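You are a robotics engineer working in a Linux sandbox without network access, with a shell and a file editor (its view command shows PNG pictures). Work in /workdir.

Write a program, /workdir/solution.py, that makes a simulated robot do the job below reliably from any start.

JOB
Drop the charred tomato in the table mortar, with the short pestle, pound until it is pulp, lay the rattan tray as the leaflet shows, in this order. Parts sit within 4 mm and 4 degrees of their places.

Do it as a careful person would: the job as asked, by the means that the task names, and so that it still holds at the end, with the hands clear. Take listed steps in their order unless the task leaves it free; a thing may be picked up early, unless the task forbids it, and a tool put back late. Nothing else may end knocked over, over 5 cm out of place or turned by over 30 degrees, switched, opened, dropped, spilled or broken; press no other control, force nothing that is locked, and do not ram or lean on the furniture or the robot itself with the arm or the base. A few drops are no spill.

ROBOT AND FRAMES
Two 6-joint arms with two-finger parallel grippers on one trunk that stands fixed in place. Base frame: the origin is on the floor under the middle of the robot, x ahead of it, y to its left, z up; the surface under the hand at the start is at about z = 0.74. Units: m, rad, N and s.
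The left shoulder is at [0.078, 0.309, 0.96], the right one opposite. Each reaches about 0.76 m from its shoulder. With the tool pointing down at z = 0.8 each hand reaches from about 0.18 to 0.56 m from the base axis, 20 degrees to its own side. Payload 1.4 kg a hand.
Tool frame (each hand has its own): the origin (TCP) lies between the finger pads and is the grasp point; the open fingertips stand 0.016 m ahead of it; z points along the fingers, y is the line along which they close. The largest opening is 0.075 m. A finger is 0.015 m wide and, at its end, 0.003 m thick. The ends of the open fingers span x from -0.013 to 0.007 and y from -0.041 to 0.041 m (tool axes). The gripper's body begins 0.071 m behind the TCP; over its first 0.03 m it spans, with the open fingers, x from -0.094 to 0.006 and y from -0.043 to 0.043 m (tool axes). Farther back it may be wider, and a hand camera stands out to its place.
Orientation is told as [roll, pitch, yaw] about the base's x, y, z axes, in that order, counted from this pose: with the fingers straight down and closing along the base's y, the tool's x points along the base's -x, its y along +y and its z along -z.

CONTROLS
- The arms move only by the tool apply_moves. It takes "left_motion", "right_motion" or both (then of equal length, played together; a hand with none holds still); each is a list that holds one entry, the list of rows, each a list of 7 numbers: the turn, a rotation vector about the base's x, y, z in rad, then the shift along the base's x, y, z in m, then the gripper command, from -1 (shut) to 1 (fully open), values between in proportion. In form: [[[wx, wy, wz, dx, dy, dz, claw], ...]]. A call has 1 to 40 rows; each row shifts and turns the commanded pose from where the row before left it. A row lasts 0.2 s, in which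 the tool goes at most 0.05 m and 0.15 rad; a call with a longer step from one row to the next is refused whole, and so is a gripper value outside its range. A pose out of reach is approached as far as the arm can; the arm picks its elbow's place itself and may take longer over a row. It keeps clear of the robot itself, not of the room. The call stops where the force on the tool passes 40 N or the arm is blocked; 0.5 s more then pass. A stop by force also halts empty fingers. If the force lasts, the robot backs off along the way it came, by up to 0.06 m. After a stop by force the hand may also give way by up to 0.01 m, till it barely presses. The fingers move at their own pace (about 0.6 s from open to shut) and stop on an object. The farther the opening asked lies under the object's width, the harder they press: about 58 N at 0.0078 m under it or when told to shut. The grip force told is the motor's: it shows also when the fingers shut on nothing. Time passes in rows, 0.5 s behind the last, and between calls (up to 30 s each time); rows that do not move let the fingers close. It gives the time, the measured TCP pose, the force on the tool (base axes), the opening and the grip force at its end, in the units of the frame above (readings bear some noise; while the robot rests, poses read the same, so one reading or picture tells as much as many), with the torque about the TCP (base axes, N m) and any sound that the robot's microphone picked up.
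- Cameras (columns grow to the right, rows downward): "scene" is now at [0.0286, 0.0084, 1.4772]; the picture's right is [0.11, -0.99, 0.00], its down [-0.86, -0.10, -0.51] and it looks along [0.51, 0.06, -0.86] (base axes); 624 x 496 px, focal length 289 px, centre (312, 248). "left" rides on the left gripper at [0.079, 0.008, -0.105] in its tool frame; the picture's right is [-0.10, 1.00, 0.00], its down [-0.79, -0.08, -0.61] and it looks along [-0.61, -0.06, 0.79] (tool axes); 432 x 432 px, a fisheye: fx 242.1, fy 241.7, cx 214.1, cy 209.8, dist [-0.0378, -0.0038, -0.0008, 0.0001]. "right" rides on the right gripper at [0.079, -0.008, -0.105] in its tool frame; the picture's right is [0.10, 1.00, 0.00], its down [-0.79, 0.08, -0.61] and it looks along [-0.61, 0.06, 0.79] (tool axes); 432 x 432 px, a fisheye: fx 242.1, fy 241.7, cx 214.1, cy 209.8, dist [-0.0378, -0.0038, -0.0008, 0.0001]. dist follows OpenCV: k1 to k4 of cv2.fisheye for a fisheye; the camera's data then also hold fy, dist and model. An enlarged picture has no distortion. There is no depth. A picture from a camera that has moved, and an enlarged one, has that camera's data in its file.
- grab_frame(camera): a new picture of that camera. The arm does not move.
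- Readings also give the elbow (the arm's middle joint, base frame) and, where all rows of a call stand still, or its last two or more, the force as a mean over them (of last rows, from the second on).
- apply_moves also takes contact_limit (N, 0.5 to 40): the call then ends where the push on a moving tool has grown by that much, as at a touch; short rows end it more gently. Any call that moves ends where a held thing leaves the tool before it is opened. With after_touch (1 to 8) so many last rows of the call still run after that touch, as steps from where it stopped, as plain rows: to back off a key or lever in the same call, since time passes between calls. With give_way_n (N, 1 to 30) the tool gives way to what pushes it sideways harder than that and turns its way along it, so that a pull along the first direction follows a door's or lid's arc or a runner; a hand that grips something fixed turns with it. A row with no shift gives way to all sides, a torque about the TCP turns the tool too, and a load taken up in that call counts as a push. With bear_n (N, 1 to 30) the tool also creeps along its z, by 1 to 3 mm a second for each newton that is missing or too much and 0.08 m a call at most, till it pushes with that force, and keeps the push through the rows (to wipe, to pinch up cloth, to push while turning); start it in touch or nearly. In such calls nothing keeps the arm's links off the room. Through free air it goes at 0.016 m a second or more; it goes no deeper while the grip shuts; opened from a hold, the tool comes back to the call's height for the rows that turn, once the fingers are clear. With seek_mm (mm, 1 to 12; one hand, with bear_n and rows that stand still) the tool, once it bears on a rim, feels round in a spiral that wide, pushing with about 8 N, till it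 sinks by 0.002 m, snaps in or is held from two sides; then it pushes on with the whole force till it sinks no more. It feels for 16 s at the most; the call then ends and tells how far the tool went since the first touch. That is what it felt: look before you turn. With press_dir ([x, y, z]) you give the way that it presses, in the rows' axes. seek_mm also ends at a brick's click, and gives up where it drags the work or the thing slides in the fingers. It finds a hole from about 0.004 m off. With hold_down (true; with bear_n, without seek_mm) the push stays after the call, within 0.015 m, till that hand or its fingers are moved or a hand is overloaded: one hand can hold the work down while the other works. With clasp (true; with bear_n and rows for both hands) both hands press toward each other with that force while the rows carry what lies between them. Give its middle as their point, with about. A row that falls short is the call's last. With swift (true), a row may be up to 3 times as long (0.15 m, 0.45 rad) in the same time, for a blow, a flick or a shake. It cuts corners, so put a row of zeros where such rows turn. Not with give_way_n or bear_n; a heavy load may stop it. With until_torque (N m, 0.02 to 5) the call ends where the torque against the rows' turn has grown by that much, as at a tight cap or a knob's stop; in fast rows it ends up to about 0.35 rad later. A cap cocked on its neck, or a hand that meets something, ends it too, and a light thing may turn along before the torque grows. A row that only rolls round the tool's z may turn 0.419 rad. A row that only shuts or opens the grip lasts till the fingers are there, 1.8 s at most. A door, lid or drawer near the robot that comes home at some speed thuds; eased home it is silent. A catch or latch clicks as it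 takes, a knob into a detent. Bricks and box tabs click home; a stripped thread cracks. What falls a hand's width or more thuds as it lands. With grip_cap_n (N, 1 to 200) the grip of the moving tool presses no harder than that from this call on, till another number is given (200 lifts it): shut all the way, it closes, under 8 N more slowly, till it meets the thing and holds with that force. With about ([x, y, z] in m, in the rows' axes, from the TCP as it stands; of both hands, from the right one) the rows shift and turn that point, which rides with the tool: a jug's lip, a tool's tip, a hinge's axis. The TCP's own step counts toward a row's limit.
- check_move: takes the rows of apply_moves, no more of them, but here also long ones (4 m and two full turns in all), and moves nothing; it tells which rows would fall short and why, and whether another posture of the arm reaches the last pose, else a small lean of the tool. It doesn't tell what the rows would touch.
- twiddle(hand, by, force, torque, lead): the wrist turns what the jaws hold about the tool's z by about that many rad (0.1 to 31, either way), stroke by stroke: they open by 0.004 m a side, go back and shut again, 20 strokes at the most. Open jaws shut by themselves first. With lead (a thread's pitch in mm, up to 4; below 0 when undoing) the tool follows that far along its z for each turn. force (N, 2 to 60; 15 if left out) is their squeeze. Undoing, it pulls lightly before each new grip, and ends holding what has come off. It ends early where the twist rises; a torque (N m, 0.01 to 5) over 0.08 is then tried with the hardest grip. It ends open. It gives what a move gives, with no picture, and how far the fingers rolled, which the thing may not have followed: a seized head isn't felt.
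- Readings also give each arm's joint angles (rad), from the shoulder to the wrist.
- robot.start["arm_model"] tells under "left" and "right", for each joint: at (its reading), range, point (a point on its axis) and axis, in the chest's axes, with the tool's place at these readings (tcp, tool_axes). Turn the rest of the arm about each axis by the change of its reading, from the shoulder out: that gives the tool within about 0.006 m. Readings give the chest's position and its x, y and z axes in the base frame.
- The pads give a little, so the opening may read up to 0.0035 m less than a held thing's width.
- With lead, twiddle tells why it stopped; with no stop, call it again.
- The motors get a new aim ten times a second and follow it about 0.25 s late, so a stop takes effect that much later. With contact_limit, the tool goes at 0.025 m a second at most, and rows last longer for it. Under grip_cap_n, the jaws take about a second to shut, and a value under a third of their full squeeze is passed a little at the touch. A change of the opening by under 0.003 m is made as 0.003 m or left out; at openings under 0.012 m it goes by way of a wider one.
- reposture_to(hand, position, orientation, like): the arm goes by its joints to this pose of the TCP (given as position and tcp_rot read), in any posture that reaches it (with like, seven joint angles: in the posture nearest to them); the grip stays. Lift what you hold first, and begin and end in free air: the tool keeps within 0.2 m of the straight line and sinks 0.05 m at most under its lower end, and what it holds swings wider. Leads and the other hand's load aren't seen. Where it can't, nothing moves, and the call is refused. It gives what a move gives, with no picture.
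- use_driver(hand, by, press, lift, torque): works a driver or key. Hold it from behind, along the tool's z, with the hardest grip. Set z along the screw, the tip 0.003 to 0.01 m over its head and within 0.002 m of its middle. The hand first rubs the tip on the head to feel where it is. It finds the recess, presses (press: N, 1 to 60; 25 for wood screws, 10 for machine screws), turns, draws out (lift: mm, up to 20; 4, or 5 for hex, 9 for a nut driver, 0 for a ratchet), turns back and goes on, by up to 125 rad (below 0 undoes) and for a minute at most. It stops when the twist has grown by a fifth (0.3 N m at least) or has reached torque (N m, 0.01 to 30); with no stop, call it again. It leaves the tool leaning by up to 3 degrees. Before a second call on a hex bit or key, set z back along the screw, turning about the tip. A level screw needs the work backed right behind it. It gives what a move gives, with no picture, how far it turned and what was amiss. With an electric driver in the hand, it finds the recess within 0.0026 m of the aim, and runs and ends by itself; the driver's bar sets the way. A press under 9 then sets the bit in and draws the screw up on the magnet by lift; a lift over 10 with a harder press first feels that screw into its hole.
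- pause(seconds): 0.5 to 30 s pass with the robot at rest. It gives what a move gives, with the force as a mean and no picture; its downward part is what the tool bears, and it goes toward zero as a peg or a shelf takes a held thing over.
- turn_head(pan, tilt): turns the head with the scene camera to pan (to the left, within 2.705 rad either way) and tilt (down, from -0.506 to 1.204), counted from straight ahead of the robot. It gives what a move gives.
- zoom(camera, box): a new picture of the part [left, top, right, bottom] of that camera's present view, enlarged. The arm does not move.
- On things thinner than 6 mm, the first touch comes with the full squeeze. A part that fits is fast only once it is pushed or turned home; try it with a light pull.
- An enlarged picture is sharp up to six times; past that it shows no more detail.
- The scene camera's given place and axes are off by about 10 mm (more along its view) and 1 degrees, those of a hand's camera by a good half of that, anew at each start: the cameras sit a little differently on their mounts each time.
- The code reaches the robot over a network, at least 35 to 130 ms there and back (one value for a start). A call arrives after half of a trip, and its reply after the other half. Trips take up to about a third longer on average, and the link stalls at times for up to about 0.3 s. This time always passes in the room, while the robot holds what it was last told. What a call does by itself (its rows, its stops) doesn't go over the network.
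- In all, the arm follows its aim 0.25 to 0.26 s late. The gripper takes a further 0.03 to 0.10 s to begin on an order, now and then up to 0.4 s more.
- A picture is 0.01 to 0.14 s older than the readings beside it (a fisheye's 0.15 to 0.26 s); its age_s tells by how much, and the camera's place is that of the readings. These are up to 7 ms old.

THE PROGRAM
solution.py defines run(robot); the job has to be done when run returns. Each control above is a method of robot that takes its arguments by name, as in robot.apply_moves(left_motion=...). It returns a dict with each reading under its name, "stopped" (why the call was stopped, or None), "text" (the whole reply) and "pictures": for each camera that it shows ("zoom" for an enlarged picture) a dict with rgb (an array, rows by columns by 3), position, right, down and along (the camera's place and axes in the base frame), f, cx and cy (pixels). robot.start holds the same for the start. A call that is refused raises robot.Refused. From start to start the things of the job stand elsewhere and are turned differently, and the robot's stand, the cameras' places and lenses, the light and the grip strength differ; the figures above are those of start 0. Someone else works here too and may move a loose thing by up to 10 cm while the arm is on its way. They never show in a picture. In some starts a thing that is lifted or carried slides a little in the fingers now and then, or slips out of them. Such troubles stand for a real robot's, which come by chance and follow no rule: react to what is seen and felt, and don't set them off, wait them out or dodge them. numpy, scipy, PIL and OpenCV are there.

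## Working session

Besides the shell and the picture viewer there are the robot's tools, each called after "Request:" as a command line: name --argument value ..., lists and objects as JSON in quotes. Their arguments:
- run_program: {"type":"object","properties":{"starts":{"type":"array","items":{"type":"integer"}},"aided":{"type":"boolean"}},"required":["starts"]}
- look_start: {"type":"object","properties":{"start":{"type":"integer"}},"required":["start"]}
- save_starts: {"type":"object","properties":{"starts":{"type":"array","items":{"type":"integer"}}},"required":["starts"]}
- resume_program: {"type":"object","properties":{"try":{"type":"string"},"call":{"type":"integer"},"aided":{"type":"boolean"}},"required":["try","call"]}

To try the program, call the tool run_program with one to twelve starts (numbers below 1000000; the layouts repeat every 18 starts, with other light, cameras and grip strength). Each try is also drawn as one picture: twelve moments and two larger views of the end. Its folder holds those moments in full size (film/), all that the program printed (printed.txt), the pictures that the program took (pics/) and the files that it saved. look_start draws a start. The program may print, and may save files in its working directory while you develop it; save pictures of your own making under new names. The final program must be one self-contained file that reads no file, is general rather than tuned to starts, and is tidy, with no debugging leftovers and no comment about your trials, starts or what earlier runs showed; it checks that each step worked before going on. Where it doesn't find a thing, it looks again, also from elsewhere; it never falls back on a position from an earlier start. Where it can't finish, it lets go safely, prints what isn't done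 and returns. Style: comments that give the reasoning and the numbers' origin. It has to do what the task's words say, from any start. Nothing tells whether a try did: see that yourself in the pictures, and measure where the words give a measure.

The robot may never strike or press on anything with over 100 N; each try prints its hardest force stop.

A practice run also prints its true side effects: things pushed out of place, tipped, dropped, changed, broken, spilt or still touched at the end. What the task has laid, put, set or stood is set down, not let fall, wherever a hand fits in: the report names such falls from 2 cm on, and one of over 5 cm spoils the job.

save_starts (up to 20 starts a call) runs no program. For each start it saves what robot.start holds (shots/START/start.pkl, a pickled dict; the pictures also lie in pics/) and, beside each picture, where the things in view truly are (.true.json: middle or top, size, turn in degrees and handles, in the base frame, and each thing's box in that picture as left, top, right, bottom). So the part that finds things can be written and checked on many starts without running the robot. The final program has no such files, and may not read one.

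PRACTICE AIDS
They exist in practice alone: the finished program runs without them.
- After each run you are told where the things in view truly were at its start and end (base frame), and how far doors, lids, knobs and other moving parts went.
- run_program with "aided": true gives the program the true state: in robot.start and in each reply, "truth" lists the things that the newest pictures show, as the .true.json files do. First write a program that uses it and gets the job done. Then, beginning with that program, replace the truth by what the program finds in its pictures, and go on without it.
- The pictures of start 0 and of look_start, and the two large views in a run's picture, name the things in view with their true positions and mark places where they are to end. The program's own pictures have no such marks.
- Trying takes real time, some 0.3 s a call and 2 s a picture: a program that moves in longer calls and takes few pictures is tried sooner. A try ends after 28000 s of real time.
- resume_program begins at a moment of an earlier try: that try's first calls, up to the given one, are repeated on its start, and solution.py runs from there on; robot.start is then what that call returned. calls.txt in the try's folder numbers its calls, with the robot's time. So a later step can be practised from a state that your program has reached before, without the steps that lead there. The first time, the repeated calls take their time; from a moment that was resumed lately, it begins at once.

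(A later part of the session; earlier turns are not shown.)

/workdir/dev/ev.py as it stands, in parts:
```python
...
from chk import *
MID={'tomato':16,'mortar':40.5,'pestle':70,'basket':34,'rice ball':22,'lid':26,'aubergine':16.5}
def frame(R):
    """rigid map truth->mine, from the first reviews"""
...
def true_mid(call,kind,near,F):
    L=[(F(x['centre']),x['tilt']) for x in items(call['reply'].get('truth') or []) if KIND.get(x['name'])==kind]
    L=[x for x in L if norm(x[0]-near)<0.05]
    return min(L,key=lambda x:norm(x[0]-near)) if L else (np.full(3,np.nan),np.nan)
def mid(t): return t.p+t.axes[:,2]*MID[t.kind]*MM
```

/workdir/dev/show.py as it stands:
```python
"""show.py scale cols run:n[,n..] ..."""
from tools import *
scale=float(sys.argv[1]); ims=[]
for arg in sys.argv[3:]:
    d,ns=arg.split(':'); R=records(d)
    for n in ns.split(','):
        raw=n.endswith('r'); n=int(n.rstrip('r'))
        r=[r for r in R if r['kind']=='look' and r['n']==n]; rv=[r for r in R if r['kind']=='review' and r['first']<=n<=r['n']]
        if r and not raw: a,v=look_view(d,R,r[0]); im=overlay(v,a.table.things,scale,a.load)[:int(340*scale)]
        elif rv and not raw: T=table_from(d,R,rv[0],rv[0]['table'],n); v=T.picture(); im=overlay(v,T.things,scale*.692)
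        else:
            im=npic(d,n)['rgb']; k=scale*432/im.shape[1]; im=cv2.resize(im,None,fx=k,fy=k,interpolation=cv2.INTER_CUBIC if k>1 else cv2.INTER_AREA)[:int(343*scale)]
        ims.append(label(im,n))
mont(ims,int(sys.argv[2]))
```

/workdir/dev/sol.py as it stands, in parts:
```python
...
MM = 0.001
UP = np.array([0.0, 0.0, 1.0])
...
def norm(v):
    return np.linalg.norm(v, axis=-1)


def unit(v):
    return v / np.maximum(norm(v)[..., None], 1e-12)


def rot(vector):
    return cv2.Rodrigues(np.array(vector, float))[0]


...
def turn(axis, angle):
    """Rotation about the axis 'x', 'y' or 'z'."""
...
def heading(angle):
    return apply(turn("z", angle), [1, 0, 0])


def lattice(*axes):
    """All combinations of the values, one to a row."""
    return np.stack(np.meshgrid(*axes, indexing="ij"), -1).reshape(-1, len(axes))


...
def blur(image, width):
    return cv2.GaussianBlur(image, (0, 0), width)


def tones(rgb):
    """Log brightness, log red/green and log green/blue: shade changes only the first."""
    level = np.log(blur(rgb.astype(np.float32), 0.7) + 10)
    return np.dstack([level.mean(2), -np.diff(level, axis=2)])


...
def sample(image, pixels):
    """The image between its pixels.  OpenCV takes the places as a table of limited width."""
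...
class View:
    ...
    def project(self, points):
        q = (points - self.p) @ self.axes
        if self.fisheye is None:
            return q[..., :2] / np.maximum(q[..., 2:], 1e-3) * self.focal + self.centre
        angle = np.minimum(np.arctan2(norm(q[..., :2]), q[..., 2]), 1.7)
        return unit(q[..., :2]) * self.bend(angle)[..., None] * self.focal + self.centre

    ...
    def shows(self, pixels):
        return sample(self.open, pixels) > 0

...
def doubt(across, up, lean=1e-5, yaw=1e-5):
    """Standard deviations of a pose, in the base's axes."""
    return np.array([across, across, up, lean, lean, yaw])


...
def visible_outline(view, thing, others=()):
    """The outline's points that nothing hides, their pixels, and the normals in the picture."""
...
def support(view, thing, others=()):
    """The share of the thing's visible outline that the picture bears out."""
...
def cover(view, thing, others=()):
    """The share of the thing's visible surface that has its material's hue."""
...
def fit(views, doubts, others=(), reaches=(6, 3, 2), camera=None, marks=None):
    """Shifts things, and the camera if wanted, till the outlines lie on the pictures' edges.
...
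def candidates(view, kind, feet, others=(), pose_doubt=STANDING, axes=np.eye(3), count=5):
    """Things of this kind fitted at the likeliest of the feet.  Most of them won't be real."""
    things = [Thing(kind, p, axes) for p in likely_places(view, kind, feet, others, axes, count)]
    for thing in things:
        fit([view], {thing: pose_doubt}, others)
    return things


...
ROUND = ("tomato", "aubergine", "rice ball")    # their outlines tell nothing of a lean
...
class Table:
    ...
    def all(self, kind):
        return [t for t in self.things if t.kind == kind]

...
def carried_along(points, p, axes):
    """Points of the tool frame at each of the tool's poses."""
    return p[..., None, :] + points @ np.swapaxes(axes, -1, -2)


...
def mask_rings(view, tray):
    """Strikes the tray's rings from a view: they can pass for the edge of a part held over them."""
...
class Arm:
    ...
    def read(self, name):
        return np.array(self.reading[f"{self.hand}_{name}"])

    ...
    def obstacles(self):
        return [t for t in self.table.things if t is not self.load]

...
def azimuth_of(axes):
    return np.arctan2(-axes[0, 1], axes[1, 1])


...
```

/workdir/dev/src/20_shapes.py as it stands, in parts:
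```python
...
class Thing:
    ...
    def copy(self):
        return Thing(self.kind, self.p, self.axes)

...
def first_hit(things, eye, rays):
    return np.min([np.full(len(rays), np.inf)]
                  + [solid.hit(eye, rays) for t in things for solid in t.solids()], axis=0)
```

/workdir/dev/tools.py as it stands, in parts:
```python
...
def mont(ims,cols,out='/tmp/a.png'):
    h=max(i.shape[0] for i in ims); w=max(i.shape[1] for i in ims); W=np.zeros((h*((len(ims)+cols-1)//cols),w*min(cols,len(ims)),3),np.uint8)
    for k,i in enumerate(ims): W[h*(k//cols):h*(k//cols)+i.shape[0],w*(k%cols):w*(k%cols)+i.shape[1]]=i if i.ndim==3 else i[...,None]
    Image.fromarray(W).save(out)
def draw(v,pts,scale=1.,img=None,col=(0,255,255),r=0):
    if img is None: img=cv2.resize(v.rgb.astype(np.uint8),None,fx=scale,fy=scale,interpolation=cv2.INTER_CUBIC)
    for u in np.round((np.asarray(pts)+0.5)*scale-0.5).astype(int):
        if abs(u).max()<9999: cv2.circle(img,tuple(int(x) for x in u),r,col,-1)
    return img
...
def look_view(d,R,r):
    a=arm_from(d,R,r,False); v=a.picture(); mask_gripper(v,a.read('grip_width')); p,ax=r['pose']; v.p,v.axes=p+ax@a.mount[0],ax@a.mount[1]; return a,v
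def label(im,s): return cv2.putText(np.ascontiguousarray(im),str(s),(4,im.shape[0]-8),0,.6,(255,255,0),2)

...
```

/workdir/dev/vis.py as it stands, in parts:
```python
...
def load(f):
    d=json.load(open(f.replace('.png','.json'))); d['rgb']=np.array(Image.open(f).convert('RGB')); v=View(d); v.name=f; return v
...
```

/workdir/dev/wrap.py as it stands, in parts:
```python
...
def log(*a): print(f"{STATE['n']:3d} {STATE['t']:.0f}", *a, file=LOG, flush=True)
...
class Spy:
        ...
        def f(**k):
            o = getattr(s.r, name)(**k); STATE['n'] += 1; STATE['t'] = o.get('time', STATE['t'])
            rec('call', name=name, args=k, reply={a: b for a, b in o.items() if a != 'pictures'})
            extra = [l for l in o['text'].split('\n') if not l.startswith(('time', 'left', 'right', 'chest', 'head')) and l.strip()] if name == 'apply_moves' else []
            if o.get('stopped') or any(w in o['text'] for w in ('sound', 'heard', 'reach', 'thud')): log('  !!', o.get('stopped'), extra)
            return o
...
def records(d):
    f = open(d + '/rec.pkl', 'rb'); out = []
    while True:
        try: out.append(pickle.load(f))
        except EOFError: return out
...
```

```bash
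cd /workdir/dev; cat > t14.py <<'EOF'
"""turn of a held round thing from its mottles"""
from ev import *
from multiprocessing import Pool
KD=os.environ.get('KD','rice ball')
def facing(view, thing, others, points):
    way = first_hit([thing, *others], view.p, unit(points - view.p))
    return view.shows(view.project(points)) & (way > norm(points - view.p) - MM) & ((unit(points - thing.middle) * unit(view.p - points)).sum(1) > 0.45)
def detail(view): return view.tones[..., 0] - blur(view.tones[..., 0], 3)
def turned(v0, t0, v, t, others):
    skin = t.shape.skin(3000) - t.shape.height / 2 * UP
    skin = skin[facing(v0, t0, others, t0.middle + skin @ t0.axes.T) & facing(v, t, others, t.middle + skin @ t.axes.T)]
    was = sample(detail(v0), v0.project(t0.middle + skin @ t0.axes.T)).clip(-.05,.05); was = unit(was - was.mean()); image = detail(v); axes = t.axes
    for step in (0.035, 0.007):
        options = np.array([rot(w) for w in lattice(*[np.arange(-4, 5) * step] * 3)]) @ axes
        now = sample(image, v.project(carried_along(skin, t.middle, options))).clip(-.05,.05)
        match = unit(now - now.mean(1, keepdims=True)) @ was
        axes = options[match.argmax()]
    return axes, match.max(), len(skin)
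def one(d):
  R=records(d); F=frame(R); calls={r['n']:r for r in R if r['kind']=='call'}; out=[]; last=0; prev=None; line=''
  for r in R:
    if r['kind']!='look': continue
    if r['arm']['hold'] and r['arm']['hold'][0]==KD:
        a,v=look_view(d,R,r); p,ax=r['pose']; Rz=turn('z',azimuth_of(ax))
        if prev is not None:
            a0,v0=look_view(d,R,prev); t0=min(a0.table.all(KD),key=lambda t:norm(t.p-prev['pose'][0])); fit([v0],{t0:doubt(3*MM,.5*MM)},a0.table.things,(4,2)); t0.axes=np.eye(3); prev=None
            out.append(line); line=f"{d[14:]} {r['n']} t{np.degrees(np.arccos(-ax[2,2])):.0f}"
        h=a.load.copy(); fit([v],{h:doubt(1.5*MM,3*MM)},a.obstacles(),(4,3,2)); c0=time.process_time()
        axes,m,n=turned(v0,t0,v,h,a.obstacles())
        tr,tilt=true_mid(calls[r['n']],KD,h.middle,F); f=lambda u:'(%.1f,%.1f)'%tuple(np.degrees(u[:2]))
        line+=f" | T{tilt} d{f((axes[:,2]-h.axes[:,2])@Rz)} c{m:.2f}"
    else: prev=r
  return out[1:]+[line+f' n{n} {time.process_time()-c0:.1f}s']
if __name__=='__main__':
  cv2.setNumThreads(1)
  for o in Pool(2).map(one,[d for d in sorted(sum([glob.glob(f'/workdir/runs/{a}*') for a in sys.argv[1:]],[])) if '012_start21' not in d],1): print('\n'.join(o))
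EOF
OMP_NUM_THREADS=1 python t14.py 014 012_start25 012_start22
```

```text
012_start22 508 t43 | T1 d(7.2,-9.4) c0.29 | T2 d(-1.1,0.6) c0.44 | T0 d(-1.4,0.9) c0.31
012_start22 542 t32 | T1 d(0.8,0.5) c0.79 | T1 d(-0.3,0.3) c0.87 | T1 d(0.1,0.6) c0.87
012_start22 568 t14 | T1 d(0.2,-0.4) c0.87 | T2 d(-0.5,1.9) c0.86 | T2 d(-0.2,1.7) c0.86 n579 0.2s
012_start25 310 t38 | T1 d(1.0,0.7) c0.71 | T5 d(2.9,1.3) c0.59 | T3 d(2.7,1.0) c0.58
012_start25 343 t14 | T1 d(-0.1,0.4) c0.87 | T0 d(0.0,0.0) c0.78 | T0 d(-0.0,0.0) c0.77
012_start25 372 t23 | T1 d(1.7,-0.2) c0.76 | T2 d(-0.1,-2.2) c0.79 | T2 d(0.0,-1.7) c0.78 n569 0.2s
014_start18 323 t14 | T1 d(-0.5,0.3) c0.92 | T0 d(-0.4,0.1) c0.87 | T1 d(-0.4,0.1) c0.86
014_start18 356 t49 | T2 d(-0.1,0.5) c0.84 | T1 d(-0.3,0.3) c0.83 | T0 d(1.2,0.0) c0.56
014_start18 387 t17 | T1 d(-0.3,-0.5) c0.91 | T0 d(-0.2,-0.3) c0.87 | T0 d(-0.2,-0.3) c0.88
014_start18 415 t41 | T1 d(4.5,0.2) c0.68 | T1 d(4.0,0.0) c0.53 | T1 d(4.0,-0.0) c0.52 n559 0.2s
014_start19 329 t44 | T1 d(0.4,0.1) c0.71 | T1 d(0.3,-0.9) c0.59 | T1 d(0.3,-0.3) c0.59
014_start19 358 t32 | T1 d(1.1,0.6) c0.75 | T2 d(0.6,-0.1) c0.85 | T0 d(1.1,-0.1) c0.84
014_start19 386 t14 | T1 d(0.0,0.0) c0.82 | T1 d(0.0,0.0) c0.78 | T0 d(0.3,-0.2) c0.79 n574 0.2s
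014_start21 304 t38 | T1 d(1.6,0.1) c0.74 | T2 d(-0.3,0.2) c0.70 | T0 d(0.0,-0.0) c0.69
014_start21 330 t31 | T1 d(0.4,0.4) c0.82 | T1 d(-0.3,-0.2) c0.86 | T0 d(-0.2,0.3) c0.87
014_start21 366 t14 | T1 d(-0.8,-0.1) c0.88 | T0 d(-0.6,-0.6) c0.85 | T0 d(-0.3,-0.3) c0.87 n564 0.2s
014_start23 322 t46 | T1 d(-1.5,-0.4) c0.63 | T1 d(-0.9,-0.2) c0.68 | T1 d(-0.9,-0.2) c0.66
014_start23 350 t31 | T1 d(0.8,-0.3) c0.77 | T0 d(-0.6,0.1) c0.84 | T0 d(-0.6,0.1) c0.85
014_start23 381 t14 | T1 d(1.1,-0.4) c0.85 | T1 d(0.3,-0.2) c0.77 | T1 d(0.3,-0.2) c0.79 n575 0.2s
014_start27 315 t49 | T1 d(-2.2,0.4) c0.64 | T1 d(-0.2,0.8) c0.54 | T0 d(7.0,1.5) c0.54
014_start27 342 t14 | T1 d(-0.5,0.3) c0.90 | T1 d(-0.6,-0.1) c0.86 | T0 d(-0.3,0.2) c0.87
014_start27 370 t32 | T1 d(1.6,0.3) c0.79 | T1 d(1.1,-0.1) c0.87 | T1 d(1.1,-0.1) c0.88 n558 0.2s
014_start28 359 t14 | T1 d(-0.8,-0.1) c0.87 | T0 d(-0.4,0.1) c0.84 | T0 d(-0.4,0.1) c0.84
014_start28 393 t46 | T2 d(2.3,-0.2) c0.60 | T1 d(2.6,-0.5) c0.48 | T1 d(3.1,-0.9) c0.47
014_start28 422 t17 | T1 d(-0.0,0.0) c0.85 | T1 d(-0.2,-0.3) c0.85 | T0 d(-0.0,0.0) c0.85
014_start28 449 t38 | T1 d(1.2,0.0) c0.82 | T1 d(0.3,0.3) c0.85 | T0 d(0.3,0.3) c0.86 n604 0.2s
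014_start30 338 t14 | T1 d(0.5,-0.3) c0.81 | T1 d(-0.1,-0.4) c0.79 | T0 d(-0.1,-0.4) c0.78
014_start30 370 t50 | T1 d(0.0,0.0) c0.69 | T2 d(-0.0,0.6) c0.66 | T0 d(0.9,-0.2) c0.53
014_start30 399 t41 | T1 d(1.1,0.6) c0.79 | T2 d(0.3,0.3) c0.66 | T0 d(0.6,-0.0) c0.70
014_start30 426 t17 | T1 d(-0.8,-0.1) c0.84 | T0 d(-0.2,-0.3) c0.79 | T0 d(-0.2,-0.3) c0.80 n555 0.2s
014_start32 311 t14 | T1 d(-0.4,-0.0) c0.89 | T1 d(-0.5,-0.2) c0.89 | T0 d(-0.5,-0.2) c0.89
014_start32 342 t49 | T1 d(0.2,0.3) c0.85 | T2 d(0.0,-0.0) c0.85 | T1 d(1.1,0.2) c0.60
014_start32 372 t47 | T1 d(0.0,-0.4) c0.88 | T2 d(2.2,-0.6) c0.67 | T0 d(1.7,-0.7) c0.68
014_start32 402 t17 | T1 d(0.0,-0.4) c0.92 | T2 d(0.1,-0.6) c0.90 | T0 d(0.1,-0.6) c0.90 n570 0.2s
014_start33 322 t43 | T1 d(0.0,-0.0) c0.67 | T1 d(2.0,0.4) c0.47 | T1 d(2.3,0.2) c0.42
014_start33 349 t14 | T0 d(-0.4,0.0) c0.86 | T1 d(0.0,0.0) c0.86 | T1 d(0.3,-0.3) c0.86
014_start33 379 t41 | T1 d(5.2,0.8) c0.74 | T2 d(3.8,0.4) c0.61 | T1 d(4.3,0.2) c0.53 n599 0.2s
014_start34 302 t40 | T1 d(-0.1,0.4) c0.74 | T4 d(0.5,4.1) c0.64 | T4 d(-0.3,3.7) c0.64
014_start34 335 t23 | T1 d(1.3,-0.1) c0.82 | T1 d(-0.0,0.0) c0.85 | T0 d(-0.3,-0.3) c0.86
014_start34 362 t14 | T1 d(0.2,-0.3) c0.87 | T0 d(-0.5,-0.1) c0.84 | T0 d(-0.3,0.2) c0.85 n579 0.2s
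```

```bash
cd /workdir/dev; python - <<'EOF'
s=open('t14.py').read()
s=s.replace("fit([v0],{t0:doubt(3*MM,.5*MM)},a0.table.things,(4,2))","fit([v0],{t0:doubt(2*MM,3*MM)},a0.table.things,(4,3,2))")
s=s.replace("    else: prev=r\n","    else: prev,pp=(pp if os.environ.get('HOVER') else r),r\n").replace("prev=None; line=''","prev=pp=None; line=''")
s=s.replace("key=lambda t:norm(t.p-prev['pose'][0])","key=lambda t:norm(t.p-pp['pose'][0])")
open('t14.py','w').write(s)
EOF
OMP_NUM_THREADS=1 python t14.py 014 012_start25 012_start22 | grep -E ' t(3[5-9]|[45])'; echo; HOVER=1 OMP_NUM_THREADS=1 python t14.py 014 012_start25 012_start22 | grep -E ' t(3[5-9]|[45])'; python show.py 1.2 3 014_start18:410,412,417 014_start33:374,376,381 || grep -A12 "PICK right rice" ../runs/014_start18/log.txt ../runs/014_start33/log.txt | grep look
```

```text
012_start22 508 t43 | T1 d(7.2,-9.4) c0.30 | T2 d(-1.2,1.2) c0.44 | T0 d(-1.7,0.6) c0.31
012_start25 310 t38 | T1 d(0.7,0.6) c0.72 | T5 d(2.7,1.0) c0.59 | T3 d(2.5,0.7) c0.58
014_start18 356 t49 | T2 d(-0.5,0.8) c0.84 | T1 d(-0.3,0.3) c0.83 | T0 d(0.9,0.3) c0.55
014_start18 415 t41 | T1 d(3.4,-0.4) c0.74 | T1 d(3.4,0.1) c0.58 | T1 d(3.4,-0.1) c0.57 n560 0.2s
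014_start19 329 t44 | T1 d(0.0,-0.0) c0.70 | T1 d(0.0,-0.6) c0.59 | T1 d(0.0,-0.6) c0.59
014_start21 304 t38 | T1 d(1.2,0.1) c0.76 | T2 d(-0.6,0.5) c0.69 | T0 d(-0.3,-0.3) c0.69
014_start23 322 t46 | T1 d(-1.7,-0.0) c0.63 | T1 d(-0.9,-0.2) c0.67 | T1 d(-1.2,-0.4) c0.65
014_start27 315 t49 | T1 d(-4.1,2.4) c0.50 | T1 d(-2.2,0.7) c0.33 | T0 d(4.4,1.6) c0.38
014_start28 393 t46 | T2 d(2.2,0.4) c0.60 | T1 d(2.6,-0.5) c0.48 | T1 d(2.8,-0.6) c0.47
014_start28 449 t38 | T1 d(0.8,0.0) c0.83 | T1 d(0.3,0.3) c0.85 | T0 d(0.0,0.0) c0.86 n604 0.2s
014_start30 370 t50 | T1 d(0.0,0.0) c0.69 | T2 d(-0.0,0.6) c0.66 | T0 d(0.9,-0.2) c0.52
014_start30 399 t41 | T1 d(0.7,0.5) c0.80 | T2 d(0.0,0.0) c0.67 | T0 d(0.3,-0.3) c0.70
014_start32 342 t49 | T1 d(0.0,0.0) c0.85 | T2 d(0.0,-0.0) c0.85 | T1 d(0.9,-0.1) c0.59
014_start32 372 t47 | T1 d(0.0,-0.4) c0.88 | T2 d(1.9,-0.9) c0.67 | T0 d(1.7,-0.7) c0.68
014_start33 322 t43 | T1 d(-0.4,0.2) c0.66 | T1 d(1.4,0.4) c0.49 | T1 d(2.0,-0.1) c0.42
014_start33 379 t41 | T1 d(5.6,0.8) c0.74 | T2 d(3.8,0.4) c0.62 | T1 d(4.3,0.2) c0.54 n598 0.2s
014_start34 302 t40 | T1 d(-1.0,0.6) c0.75 | T4 d(-0.3,3.7) c0.65 | T4 d(-0.9,3.6) c0.64

012_start22 508 t43 | T1 d(-0.5,0.3) c0.54 | T2 d(0.3,0.3) c0.69 | T0 d(0.3,0.3) c0.65
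012_start25 310 t38 | T1 d(1.4,-0.4) c0.58 | T5 d(3.4,-0.0) c0.58 | T3 d(3.4,0.5) c0.59
014_start18 356 t49 | T2 d(4.2,-0.8) c0.40 | T1 d(4.3,-0.7) c0.43 | T0 d(5.1,-0.9) c0.43
014_start18 415 t41 | T1 d(0.7,0.6) c0.63 | T1 d(0.3,0.3) c0.78 | T1 d(0.3,0.3) c0.77 n473 0.2s
014_start19 329 t44 | T1 d(0.3,0.5) c0.50 | T1 d(0.3,0.3) c0.64 | T1 d(0.3,0.3) c0.65
014_start21 304 t38 | T1 d(1.9,0.6) c0.53 | T2 d(0.3,0.3) c0.78 | T0 d(0.6,0.1) c0.78
014_start23 322 t46 | T1 d(-0.4,-0.1) c0.58 | T1 d(-0.1,-0.6) c0.60 | T1 d(-0.0,-0.0) c0.61
014_start27 315 t49 | T1 d(-3.8,1.2) c0.25 | T1 d(-2.3,0.2) c0.36 | T0 d(3.6,-0.6) c0.39
014_start28 393 t46 | T2 d(-0.0,-0.0) c0.46 | T1 d(0.6,-0.1) c0.57 | T1 d(1.1,-0.6) c0.61
014_start28 449 t38 | T1 d(1.6,0.1) c0.59 | T1 d(0.6,-0.0) c0.77 | T0 d(0.6,-0.0) c0.75 n532 0.2s
014_start30 370 t50 | T1 d(2.8,-0.7) c0.50 | T2 d(2.9,-0.4) c0.55 | T0 d(3.1,-0.1) c0.52
014_start30 399 t41 | T1 d(1.8,1.2) c0.52 | T2 d(1.1,0.5) c0.67 | T0 d(0.9,0.2) c0.64
014_start32 342 t49 | T1 d(0.6,0.1) c0.46 | T2 d(0.7,-0.4) c0.52 | T1 d(1.2,-0.3) c0.49
014_start32 372 t47 | T1 d(-0.8,-0.1) c0.61 | T2 d(0.9,0.2) c0.71 | T0 d(0.6,-0.0) c0.70
014_start33 322 t43 | T1 d(-2.0,0.5) c0.59 | T1 d(-0.6,-0.0) c0.57 | T1 d(-0.3,-0.3) c0.57
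014_start33 379 t41 | T1 d(1.2,0.8) c0.53 | T2 d(0.6,0.5) c0.71 | T1 d(1.2,0.4) c0.67 n516 0.2s
014_start34 302 t40 | T1 d(0.0,0.0) c0.61 | T4 d(0.3,3.8) c0.76 | T4 d(0.0,3.5) c0.75
../runs/014_start18/log.txt-318 511   look [ 0.1 -0.4 -0.1] [-0.   0.  -0.1]
../runs/014_start18/log.txt-320 513   look [-0.1  0.6 -0.2] [-0.1  0.1  0. ]
../runs/014_start18/log.txt-323 519   look [0.1 0.1 0. ] [ 0. -0.  0.] held [-1.9 -0.3 -2.7] [ 0. -0. -0.] lean 1.4
../runs/014_start18/log.txt-325 523   look [-0.2 -0.6  0.1] [ 0.1 -0.1 -0. ] held [0. 0. 0.] [0. 0. 0.] lean 0.7
../runs/014_start18/log.txt-380 599   look [-0.1 -0.3 -0.2] [-0.   0.1 -0.1]
../runs/014_start18/log.txt-382 601   look [-0.   0.1  0.1] [ 0.   0.1 -0. ]
../runs/014_start18/log.txt-387 609   look [-0.1  0.7 -0.2] [0. 0. 0.] held [-1.7 -0.4 -1.2] [ 0. -0.  0.] lean 1.7
../runs/014_start18/log.txt-389 614   look [ 0.2 -0.5  0. ] [-0. -0. -0.] held [0. 0. 0.] [0. 0. 0.] lean 0.2
../runs/014_start18/log.txt-408 638   look [-0.2 -0.2 -0.4] [ 0.   0.1 -0. ]
../runs/014_start18/log.txt-410 641   look [-1.6  1.4  0. ] [ 0.   0.  -0.1]
../runs/014_start18/log.txt-415 648   look [-0.2  0.1 -0.2] [0.  0.  0.1] held [ 1.4  0.5 -0.3] [ 0. -0. -0.] lean 1.3
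../runs/014_start18/log.txt-417 656   look [ 0.1 -0.7 -0.4] [-0.2  0.1  0. ] held [ 0. -0.  0.] [0. 0. 0.] lean 1.7
../runs/014_start33/log.txt-341 548   look [ 0.1 -0.4  0.4] [-0.1  0.1 -0.1]
../runs/014_start33/log.txt-343 550   look [ 0.1 -0.2  0.4] [-0.   0.1 -0.1]
../runs/014_start33/log.txt-349 559   look [-0.4  0.8 -0.6] [-0.  0.  0.] held [-0.5  0.2  0.3] [-0. -0.  0.] lean 0.5
../runs/014_start33/log.txt-351 564   look [ 0.4 -0.7 -0.3] [ 0.1 -0.1 -0. ] held [ 0. -0.  0.] [0. 0. 0.] lean 0.8
../runs/014_start33/log.txt-372 592   look [-0.4 -0.3 -0.8] [-0.1  0.1 -0.1]
../runs/014_start33/log.txt-374 594   look [-1.  1.  0.] [-0.   0.   0.1]
../runs/014_start33/log.txt-379 602   look [-0.3  0.  -0.3] [0.1 0.  0. ] held [1.9 0.2 1. ] [ 0.  0. -0.] lean 1.4
../runs/014_start33/log.txt-381 610   look [ 0.2 -0.9 -0.5] [-0.   0.2  0.1] held [ 0. -0.  0.] [0. 0. 0.] lean 2.4Traceback (most recent call last):
  File "/workdir/dev/show.py", line 12, in <module>
    im=npic(d,n)['rgb']; k=scale*432/im.shape[1]; im=cv2.resize(im,None,fx=k,fy=k,interpolation=cv2.INTER_CUBIC if k>1 else cv2.INTER_AREA)[:int(343*scale)]
       ~~~~^^^^^
  File "/workdir/dev/tools.py", line 34, in npic
    return pic(_P[d][n])
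               ~~~~~^^^
KeyError: 412
```

```bash
cd /workdir/dev; cat > t15.py <<'EOF'
from ev import *
ims=[]
for d,ns in (('014_start18',(408,410,417)),('014_start33',(372,374,381)),('014_start18',(348,350,358)),('014_start30',(363,365,372))):
    R=records(d); L=[r for r in R if r['kind']=='look']
    for n in ns:
        r=min(L,key=lambda r:abs(r['n']-n)); a,v=look_view(d,R,r); t=min(a.table.all('rice ball'),key=lambda t:norm((t.p-r['pose'][0])[:2]))
        fit([v],{t:doubt(2*MM,3*MM)},a.table.things,(4,3,2)); im=draw(v,visible_outline(v,t,a.table.things)[1],2.6,r=1); c=(v.project(t.middle)*2.6).astype(int); ims.append(label(im[max(0,c[1]-140):c[1]+140,c[0]-160:c[0]+160],r['n']))
mont(ims,6)
EOF
python t15.py
```

```text
(no output)
```

View /tmp/a.png

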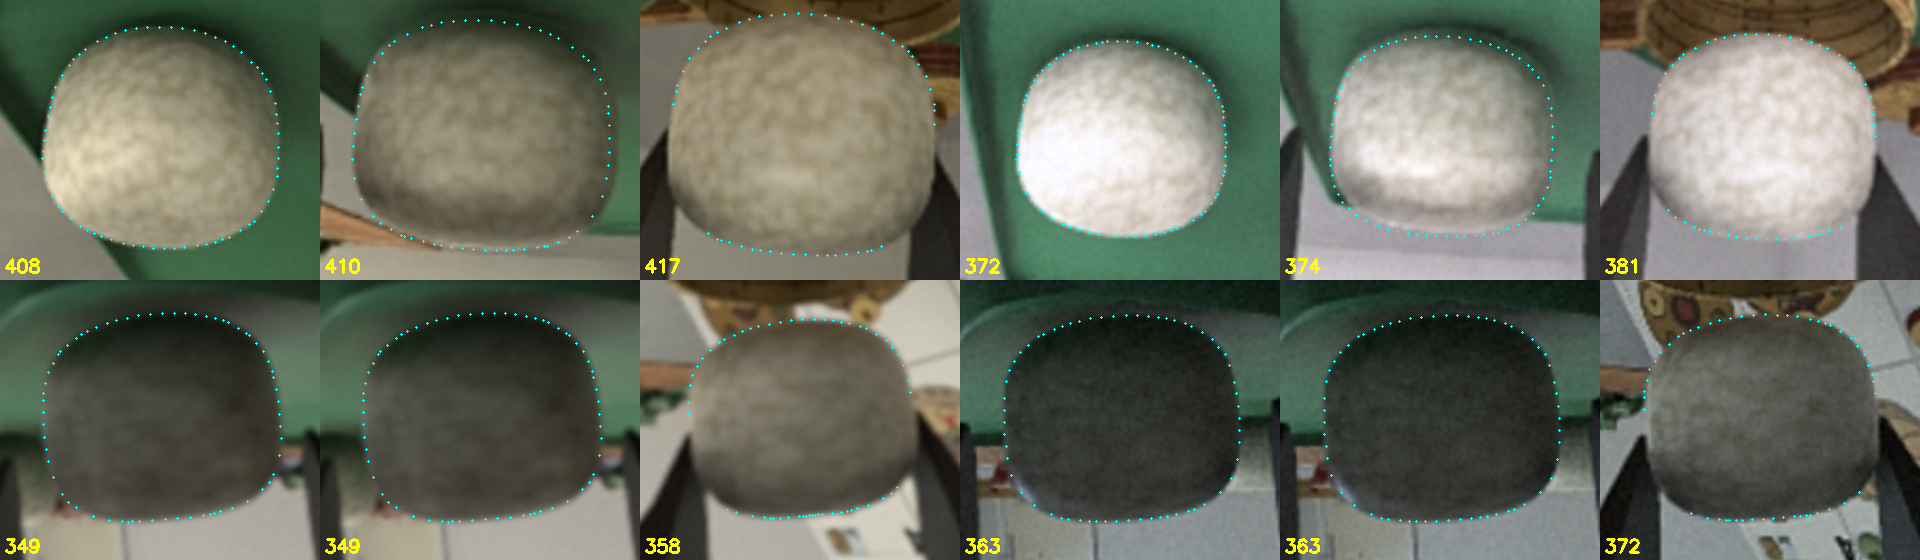

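```bash
cd /workdir/dev; cat > t16.py <<'EOF'
from ev import *
from multiprocessing import Pool
def drift(before, after, thing):
    pixels = after.project(thing.middle) + 25 * heading(np.arange(12) * np.pi / 6)[:, :2]
    grey = [view.tones[..., 0] for view in (before, after)]
    fine = [np.uint8(128 + 2000 * (g - blur(g, 3)).clip(-0.06, 0.06)) for g in grey]
    return np.median(norm(cv2.calcOpticalFlowPyrLK(*fine, np.float32(pixels), None, maxLevel=0)[0] - pixels))
def one(d):
  R=records(d); F=frame(R); calls={r['n']:r for r in R if r['kind']=='call'}; out=[]; v0=None; line=d[14:]
  for r in R:
    if r['kind']!='look': continue
    if r['arm']['hold'] and r['arm']['hold'][0]=='rice ball':
        a,v=look_view(d,R,r); p,ax=r['pose']; tr,tilt=true_mid(calls[r['n']],'rice ball',a.load.middle,F)
        if v0 is None: v0=v; line+=f" | {r['n']} t{np.degrees(np.arccos(-ax[2,2])):.0f}"
        else: line+=f" T{tilt}:{drift(v0,v,a.load):.2f}"
    else: v0=None
  return line
if __name__=='__main__':
  cv2.setNumThreads(1)
  for o in Pool(2).map(one,[d for d in sorted(sum([glob.glob(f'/workdir/runs/{a}*') for a in sys.argv[1:]],[])) if '012_start21' not in d],1): print(o)
EOF
OMP_NUM_THREADS=1 python t16.py 014 012
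```

```text
012_start20 | 330 t50 T1:0.37 T2:0.31 T1:0.22 T0:0.28 | 389 t50 T2:0.32 T0:0.26 | 423 t14 T1:0.11 T1:0.17 | 456 t32 T1:0.31 T0:0.18
012_start22 | 508 t43 T2:0.15 T0:0.20 | 542 t32 T1:0.06 T1:0.05 | 568 t14 T2:3.05 T2:3.06
012_start24 | 459 t14 T1:0.13 T0:0.16 | 501 t35 T1:0.16 T1:0.14 | 537 t44 T2:0.23 T0:0.24 | 568 t17 T1:0.14 T0:0.14
012_start25 | 310 t38 T5:0.99 T3:1.05 | 343 t14 T0:0.21 T0:0.20 | 372 t23 T2:3.15 T2:3.22
012_start26 | 329 t34 T2:0.10 T0:0.09 | 365 t23 T1:0.10 T0:0.10 | 393 t14 | 408 t14 T1:0.17 T0:0.14
012_start29 | 302 t40 T2:0.14 T0:0.13 | 336 t20 T1:0.17 T0:0.19 | 366 t14 T1:0.14 T0:0.18
012_start31 | 470 t52 T1:0.20 T0:0.20 | 500 t14 T0:0.17 T0:0.34 | 529 t41 T2:0.18 T1:0.16
014_start18 | 323 t14 T0:0.20 T1:0.20 | 356 t49 T1:0.24 T0:0.27 | 387 t17 T0:0.13 T0:0.17 | 415 t41 T1:0.11 T1:0.11
014_start19 | 329 t44 T1:0.25 T1:0.19 | 358 t32 T2:0.25 T0:0.26 | 386 t14 T1:0.20 T0:0.19
014_start21 | 304 t38 T2:0.18 T0:0.20 | 330 t31 T1:0.10 T0:0.13 | 366 t14 T0:0.13 T0:0.12
014_start23 | 322 t46 T1:0.26 T1:0.32 | 350 t31 T0:0.15 T0:0.11 | 381 t14 T1:0.15 T1:0.16
014_start27 | 315 t49 T1:0.12 T0:0.13 | 342 t14 T1:0.12 T0:0.11 | 370 t32 T1:0.15 T1:0.12
014_start28 | 359 t14 T0:0.12 T0:0.12 | 393 t46 T1:4.29 T1:4.38 | 422 t17 T1:1.66 T0:1.55 | 449 t38 T1:0.16 T0:0.12
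014_start30 | 338 t14 T1:0.21 T0:0.13 | 370 t50 T2:0.34 T0:0.33 | 399 t41 T2:0.22 T0:0.29 | 426 t17 T0:0.22 T0:0.19
014_start32 | 311 t14 T1:0.11 T0:0.14 | 342 t49 T2:0.19 T1:0.22 | 372 t47 T2:0.17 T0:0.14 | 402 t17 T2:0.12 T0:0.09
014_start33 | 322 t43 T1:0.22 T1:0.22 | 349 t14 T1:0.22 T1:0.20 | 379 t41 T2:0.21 T1:0.19
014_start34 | 302 t40 T4:3.78 T4:3.79 | 335 t23 T1:0.11 T0:0.10 | 362 t14 T0:0.13 T0:0.16
```

```bash
cd /workdir/dev; cat > t17.py <<'EOF'
"""sticky hold against a refit at each look"""
from ev import *
from multiprocessing import Pool
KS=['aubergine','basket','rice ball','lid','mortar']
def one(d):
  R=records(d); F=frame(R); calls={r['n']:r for r in R if r['kind']=='call'}; out=[]; k=-1
  for r in R:
    if r['kind']!='look': continue
    if not(r['arm']['hold'] and r['arm']['hold'][0] in KS): k=-1; continue
    k+=1
    if k not in(1,2): continue
    a,v=look_view(d,R,r); p,ax=r['pose']; mask_rings(v,a.table.tray); Rz=turn('z',azimuth_of(ax)); kind=a.load.kind; lean=0.002 if kind in ROUND else 0.1
    if norm((p-a.table.tray.p)[:2])>0.18: continue
    tr,tilt=true_mid(calls[r['n']],kind,mid(a.load),F); row=[KS.index(kind),int(d.split('start')[1]),r['n'],k,np.degrees(np.arccos(-ax[2,2]))]
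    for dbt,reaches in ((None,0),(doubt(1.5*MM,3*MM,lean,lean),(4,3,2)),(doubt(10*MM,10*MM,lean,lean),(16,10,6,3,2))):
        h=a.load.copy(); h.held_at=p
        if reaches: fit([v],{h:dbt},a.obstacles(),reaches)
        row+=[*((tr-mid(h))@Rz*1e3),support(v,h,a.obstacles())]
    out.append(row)
  return out
if __name__=='__main__':
  cv2.setNumThreads(1)
  A=np.array(sum(Pool(2).map(one,sorted(sum([glob.glob(f'/workdir/runs/{a}*') for a in sys.argv[1:]],[])),1),[])); np.save('/tmp/t17.npy',A); A=A[~np.isnan(A).any(1)]
  for i,kind in enumerate(KS):
   for k in (1,2):
    S=A[(A[:,0]==i)&(A[:,3]==k)&(abs(A[:,5])<5)]; print(kind,k,len(S),*[f"| {S[:,c:c+4].mean(0).round(2)} {S[:,c:c+3].std(0).round(1)} max {norm(S[:,c:c+2]).max():.1f}" for c in (5,9,13)])
  print(A[A[:,16]>np.maximum(A[:,8],A[:,12])+0.1].round(1))
EOF
OMP_NUM_THREADS=1 python t17.py 014
```

```text
aubergine 1 32 | [-0.15  0.24  0.19  0.88] [0.8 0.5 0.8] max 1.9 | [-0.07  0.21  0.1   0.88] [0.7 0.4 0.8] max 1.8 | [-0.15  0.18  0.23  0.88] [1.6 0.4 1.3] max 4.4
aubergine 2 32 | [-0.11  0.09  0.31  0.82] [0.7 0.4 0.7] max 1.9 | [-0.04  0.12  0.3   0.83] [0.7 0.5 0.7] max 1.8 | [-0.18  0.03  0.34  0.83] [2.3 0.8 1.7] max 6.7
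basket 1 30 | [-0.29  0.22 -0.45  0.88] [0.9 0.5 1.3] max 4.3 | [-0.34  0.24 -0.64  0.91] [0.9 0.5 1.3] max 4.0 | [-0.09  0.22 -0.93  0.89] [1.2 0.6 1.6] max 4.9
basket 2 30 | [-0.19  0.16 -0.58  0.9 ] [0.9 0.4 1.4] max 3.7 | [-0.12  0.12 -0.74  0.92] [0.9 0.4 1.3] max 2.9 | [-0.08  0.08 -0.85  0.9 ] [1.  0.5 1.6] max 3.4
rice ball 1 29 | [0.11 0.48 0.09 0.8 ] [0.7 0.5 0.7] max 1.7 | [0.29 0.48 0.47 0.88] [0.6 0.5 0.4] max 1.5 | [0.67 0.39 0.42 0.86] [1.5 0.7 0.4] max 7.9
rice ball 2 29 | [-0.03  0.44  0.06  0.81] [0.9 0.6 0.5] max 1.9 | [0.24 0.41 0.43 0.89] [0.5 0.6 0.6] max 1.7 | [0.32 0.42 0.37 0.9 ] [0.4 0.6 0.6] max 1.7
lid 1 30 | [-0.69  0.27  0.88  0.73] [0.7 0.6 1.2] max 2.5 | [-0.68  0.32  0.73  0.74] [0.9 0.6 1.3] max 3.4 | [-0.84  0.29  0.5   0.72] [1.3 0.6 1.4] max 4.3
lid 2 30 | [-0.73  0.21  0.89  0.68] [0.8 0.4 1.2] max 2.7 | [-0.86  0.29  0.75  0.71] [0.7 0.4 1.3] max 2.6 | [-0.96  0.27  0.47  0.7 ] [1.4 0.4 1.6] max 5.1
mortar 1 10 | [0.55 0.49 1.68 0.73] [0.9 0.9 1.4] max 3.1 | [1.05 0.81 1.42 0.77] [0.9 0.7 1.3] max 3.3 | [1.38 0.84 0.92 0.79] [1.3 0.9 0.6] max 3.9
mortar 2 10 | [0.18 0.23 1.55 0.76] [0.6 0.6 1.4] max 1.4 | [0.87 0.35 1.32 0.79] [1.2 1.1 1.6] max 2.4 | [1.98 0.54 0.9  0.8 ] [1.1 1.2 0.7] max 3.6
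[[  3.   18.  477.    2.   31.1  -0.    0.5   1.6   0.6  -0.8   0.7   1.5   0.6   0.3   0.4  -1.2   0.7]
 [  4.   21.  122.    1.   20.7   0.6  -1.6   2.7   0.6   1.3   0.4   2.3   0.6   2.7   1.1   0.8   0.7]
 [  4.   21.  124.    2.   23.4  -0.1  -1.1   2.1   0.6  -0.2  -1.    2.    0.7   2.3   2.5  -0.1   0.8]
 [  2.   27.  317.    1.   49.6  -8.9   0.3  -0.6   0.2  -7.8  -0.5   0.3   0.4   0.2   0.1   0.6   0.6]
 [  1.   28.  293.    2.   23.4   3.5   1.   -7.2   0.7   2.9   0.6  -6.1   0.7  -0.6   0.    0.1   0.9]
 [  4.   33.  131.    1.   15.   -0.4   1.3   5.2   0.5   0.8   0.8   4.8   0.6   3.9  -0.1   1.1   0.7]
 [  4.   33.  133.    2.   17.4  -1.1   0.8   5.3   0.6  -1.7   1.6   6.    0.6   3.3  -0.9   1.1   0.7]
 [  0.   34.  153.    2.   21.    0.5   0.4  -0.4   0.8  -0.1   0.8   0.4   0.8  -4.2   1.2   3.9   0.9]]
```

```bash
cd /workdir/dev; cat > t18.py <<'EOF'
"""the sights before a pick"""
from ev import *
from multiprocessing import Pool
import re
def one(d):
  R=records(d); F=frame(R); calls={r['n']:r for r in R if r['kind']=='call'}; out=[]; looks={r['n']:r for r in R if r['kind']=='look'}; cur=None
  for l in open(d+'/log.txt'):
    m=re.match(r'\s*(\d+) \d+ PICK \w+ ([a-z ]+) \[(.*)\] tilt (\d+)',l)
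    if m: cur=m[2],np.array(m[3].split(),float)/1e3,int(m[4]); k=0
    elif 'gripped' in l or 'SETBACK' in l: cur=None
    elif cur and ' look ' in l:
        r=looks[int(l.split()[0])]; a,v=look_view(d,R,r); t=min(a.table.all(cur[0]),key=lambda t:norm(t.p-cur[1])); others=[x for x in a.table.things if x is not t]
        share=len(visible_outline(v,t,others)[0])/max(1,len(visible_outline(v,t)[0])); near=np.arange(-0.012,0.0121,0.002)
        found=[t.copy()]; fit([v],{found[0]:doubt(3*MM,.5*MM,.02)},others,(4,2))
        found+=candidates(v,t.kind,t.p+lattice(near,near,[0]),others,doubt(0.01,.5*MM,.02),t.axes,count=1)
        tr=true_mid(calls[r['n']],t.kind,mid(t),F)[0]
        out.append((d[14:],r['n'],cur[0],cur[2],k,round(share,2),round(norm((tr-mid(t))[:2])*1e3,1),[(round(support(v,x,others),2),round(cover(v,x,others),2),round(norm(x.middle-t.middle)*1e3,1),round(norm((tr-mid(x))[:2])*1e3,1)) for x in found])); k+=1
  return out
if __name__=='__main__':
  cv2.setNumThreads(1)
  O=sum(Pool(2).map(one,[d for d in sorted(sum([glob.glob(f'/workdir/runs/{a}*') for a in sys.argv[1:]],[])) if '012_start21' not in d],1),[]); print(len(O)); pickle.dump(O,open('/tmp/t18.pkl','wb'))
  for o in O:
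    if o[5]<0.7 or min(o[7][0][0],o[7][0][1]/(.5 if o[2]=='tomato' else .9))<0.5 or o[7][0][3]>3: print(*o[:7],*[tuple(map(float,x)) for x in o[7]])
EOF
OMP_NUM_THREADS=1 python t18.py 014 012
```

```text
607
012_start20 315 rice ball 51 1 0.0 0.6 (0.0, 0.0, 0.0, 0.6) (0.0, 0.0, 8.2, 8.7)
012_start20 317 rice ball 51 2 0.0 0.6 (0.0, 0.0, 0.0, 0.6) (0.0, 0.0, 10.2, 10.7)
012_start20 326 rice ball 51 1 0.73 0.5 (0.85, 0.87, 5.9, 5.9) (0.85, 0.88, 8.0, 7.9)
012_start20 373 rice ball 51 1 0.0 0.4 (0.0, 0.0, 0.0, 0.4) (0.0, 0.0, 12.6, 12.3)
012_start20 375 rice ball 51 2 0.0 0.4 (0.0, 0.0, 0.0, 0.4) (0.0, 0.0, 13.4, 13.0)
012_start20 384 rice ball 51 1 0.84 0.6 (0.74, 0.89, 4.9, 4.3) (0.71, 0.89, 5.8, 5.3)
012_start22 442 basket 30 1 0.55 0.4 (0.85, 1.0, 0.7, 0.1) (0.91, 1.0, 0.5, 0.2)
012_start22 505 rice ball 45 1 0.37 0.4 (0.97, 1.0, 1.2, 1.4) (0.96, 1.0, 3.6, 3.9)
012_start24 216 aubergine 30 1 0.69 0.6 (0.69, 0.93, 2.3, 2.8) (0.66, 0.93, 2.9, 3.5)
012_start24 532 rice ball 45 1 1.0 0.7 (0.36, 1.0, 2.3, 1.7) (0.58, 1.0, 5.3, 4.6)
012_start25 229 basket 39 0 1.0 30.8 (0.25, 0.71, 2.7, 30.5) (0.29, 0.98, 23.2, 8.0)
012_start25 231 basket 39 1 1.0 30.8 (0.25, 0.71, 2.5, 30.4) (0.22, 0.91, 20.4, 10.6)
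012_start25 259 basket 27 0 0.69 0.9 (0.87, 0.98, 0.4, 0.5) (0.87, 0.98, 0.4, 0.5)
012_start25 262 basket 27 1 0.49 0.5 (0.97, 1.0, 0.3, 0.2) (0.97, 1.0, 0.3, 0.2)
012_start29 197 aubergine 33 1 1.0 1.7 (0.56, 0.99, 1.7, 3.3) (0.58, 0.99, 1.9, 3.6)
012_start31 168 aubergine 27 0 1.0 nan (0.17, 0.0, 1.4, nan)
012_start31 170 aubergine 27 1 1.0 nan (0.17, 0.0, 1.4, nan)
012_start31 456 rice ball 54 1 0.0 0.6 (0.0, 0.0, 0.0, 0.6) (0.0, 0.0, 15.5, 16.1)
012_start31 458 rice ball 54 2 0.0 0.6 (0.0, 0.0, 0.0, 0.6) (0.0, 0.0, 15.4, 16.0)
012_start31 467 rice ball 54 1 0.61 0.5 (0.77, 0.91, 5.0, 4.7) (0.9, 0.98, 14.1, 13.8)
014_start19 289 basket 27 0 1.0 nan (0.11, 0.24, 2.4, nan) (0.13, 0.29, 8.2, nan)
014_start19 291 basket 27 1 1.0 nan (0.11, 0.23, 2.6, nan) (0.11, 0.36, 13.6, nan)
014_start19 323 rice ball 45 1 0.6 0.6 (0.7, 1.0, 1.0, 0.7) (0.73, 1.0, 0.8, 0.6)
014_start21 230 basket 27 1 0.6 0.1 (0.88, 0.96, 0.3, 0.4) (0.89, 0.96, 0.3, 0.4)
014_start21 300 rice ball 39 1 0.65 0.6 (0.71, 1.0, 0.9, 0.3) (0.73, 1.0, 0.9, 0.3)
014_start21 351 rice ball 15 0 1.0 nan (0.1, 0.0, 1.5, nan)
014_start21 353 rice ball 15 1 1.0 nan (0.15, 0.0, 3.5, nan)
014_start23 248 basket 30 1 0.55 0.3 (0.96, 1.0, 0.3, 0.4) (0.96, 1.0, 0.3, 0.4)
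014_start23 318 rice ball 48 1 0.64 0.4 (0.78, 0.96, 0.9, 0.1) (0.8, 0.96, 1.0, 0.6)
014_start27 32 tomato 18 1 1.0 2.1 (0.97, 0.93, 1.1, 3.2) (0.97, 0.93, 1.2, 3.3)
014_start27 310 rice ball 51 1 0.61 0.6 (0.7, 0.88, 6.9, 6.3) (0.91, 0.93, 15.7, 15.1)
014_start30 153 aubergine 27 0 1.0 nan (0.15, 0.0, 1.3, nan)
014_start30 155 aubergine 27 1 1.0 nan (0.15, 0.0, 0.9, nan)
014_start30 449 lid 54 1 1.0 0.2 (0.48, 0.97, 1.1, 1.2) (0.46, 0.97, 1.2, 1.4)
014_start33 241 basket 27 1 0.64 0.4 (0.9, 0.97, 0.9, 1.1) (0.9, 0.97, 1.0, 1.2)
014_start34 299 rice ball 42 1 0.61 0.4 (0.76, 1.0, 0.6, 0.6) (0.76, 1.0, 0.7, 0.6)
```

```bash
cd /workdir/dev; python - <<'EOF'
import pickle,numpy as np
O=pickle.load(open('/tmp/t18.pkl','rb'))
for kind in sorted({o[2] for o in O}):
  for k in (0,1):
    S=np.array([(o[6],o[7][0][2],o[7][0][3]) for o in O if o[2]==kind and o[4]==k and o[6]<20]); print(kind,k,len(S),'prior err / shift / err after: median',np.median(S,0),'p95',np.percentile(S,95,axis=0).round(1),'max',S.max(0))
EOF
```

```text
aubergine 0 78 prior err / shift / err after: median [0.6  0.4  0.55] p95 [1.  0.8 1.3] max [2.8 1.5 1.9]
aubergine 1 78 prior err / shift / err after: median [0.55 0.4  0.6 ] p95 [1.3 1.8 2. ] max [1.7 2.5 3.3]
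basket 0 52 prior err / shift / err after: median [0.6 0.5 0.5] p95 [1.  0.9 0.9] max [1.3 0.9 1.3]
basket 1 52 prior err / shift / err after: median [0.5 0.4 0.6] p95 [0.9 0.9 1.2] max [1.4 1.2 1.3]
lid 0 52 prior err / shift / err after: median [0.4 0.3 0.4] p95 [0.7 0.6 0.8] max [0.9 0.7 1.1]
lid 1 52 prior err / shift / err after: median [0.4 0.3 0.5] p95 [0.9 1.  1.3] max [1.7 1.4 1.7]
mortar 0 20 prior err / shift / err after: median [0.5 0.5 0.6] p95 [1.  0.7 1. ] max [1.1 0.9 1. ]
mortar 1 20 prior err / shift / err after: median [0.6 0.3 0.6] p95 [1.  0.8 1.1] max [1.  1.9 1.9]
pestle 0 17 prior err / shift / err after: median [0.5 0.8 0.6] p95 [1.  1.1 1. ] max [1.2 1.2 1.1]
pestle 1 17 prior err / shift / err after: median [0.6 0.5 0.4] p95 [1.2 0.8 0.8] max [1.2 0.9 0.8]
rice ball 0 61 prior err / shift / err after: median [0.5 0.6 0.6] p95 [0.8 1.1 1.1] max [1.2 2.  2.4]
rice ball 1 61 prior err / shift / err after: median [0.4 0.7 0.6] p95 [1.1 4.9 4.3] max [3.7 6.9 6.3]
tomato 0 17 prior err / shift / err after: median [2.  1.4 1.6] p95 [2.5 1.5 2.1] max [2.7 1.6 2.1]
tomato 1 17 prior err / shift / err after: median [1.6 0.9 2.3] p95 [2.1 1.4 2.9] max [2.1 2.3 3.2]
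```

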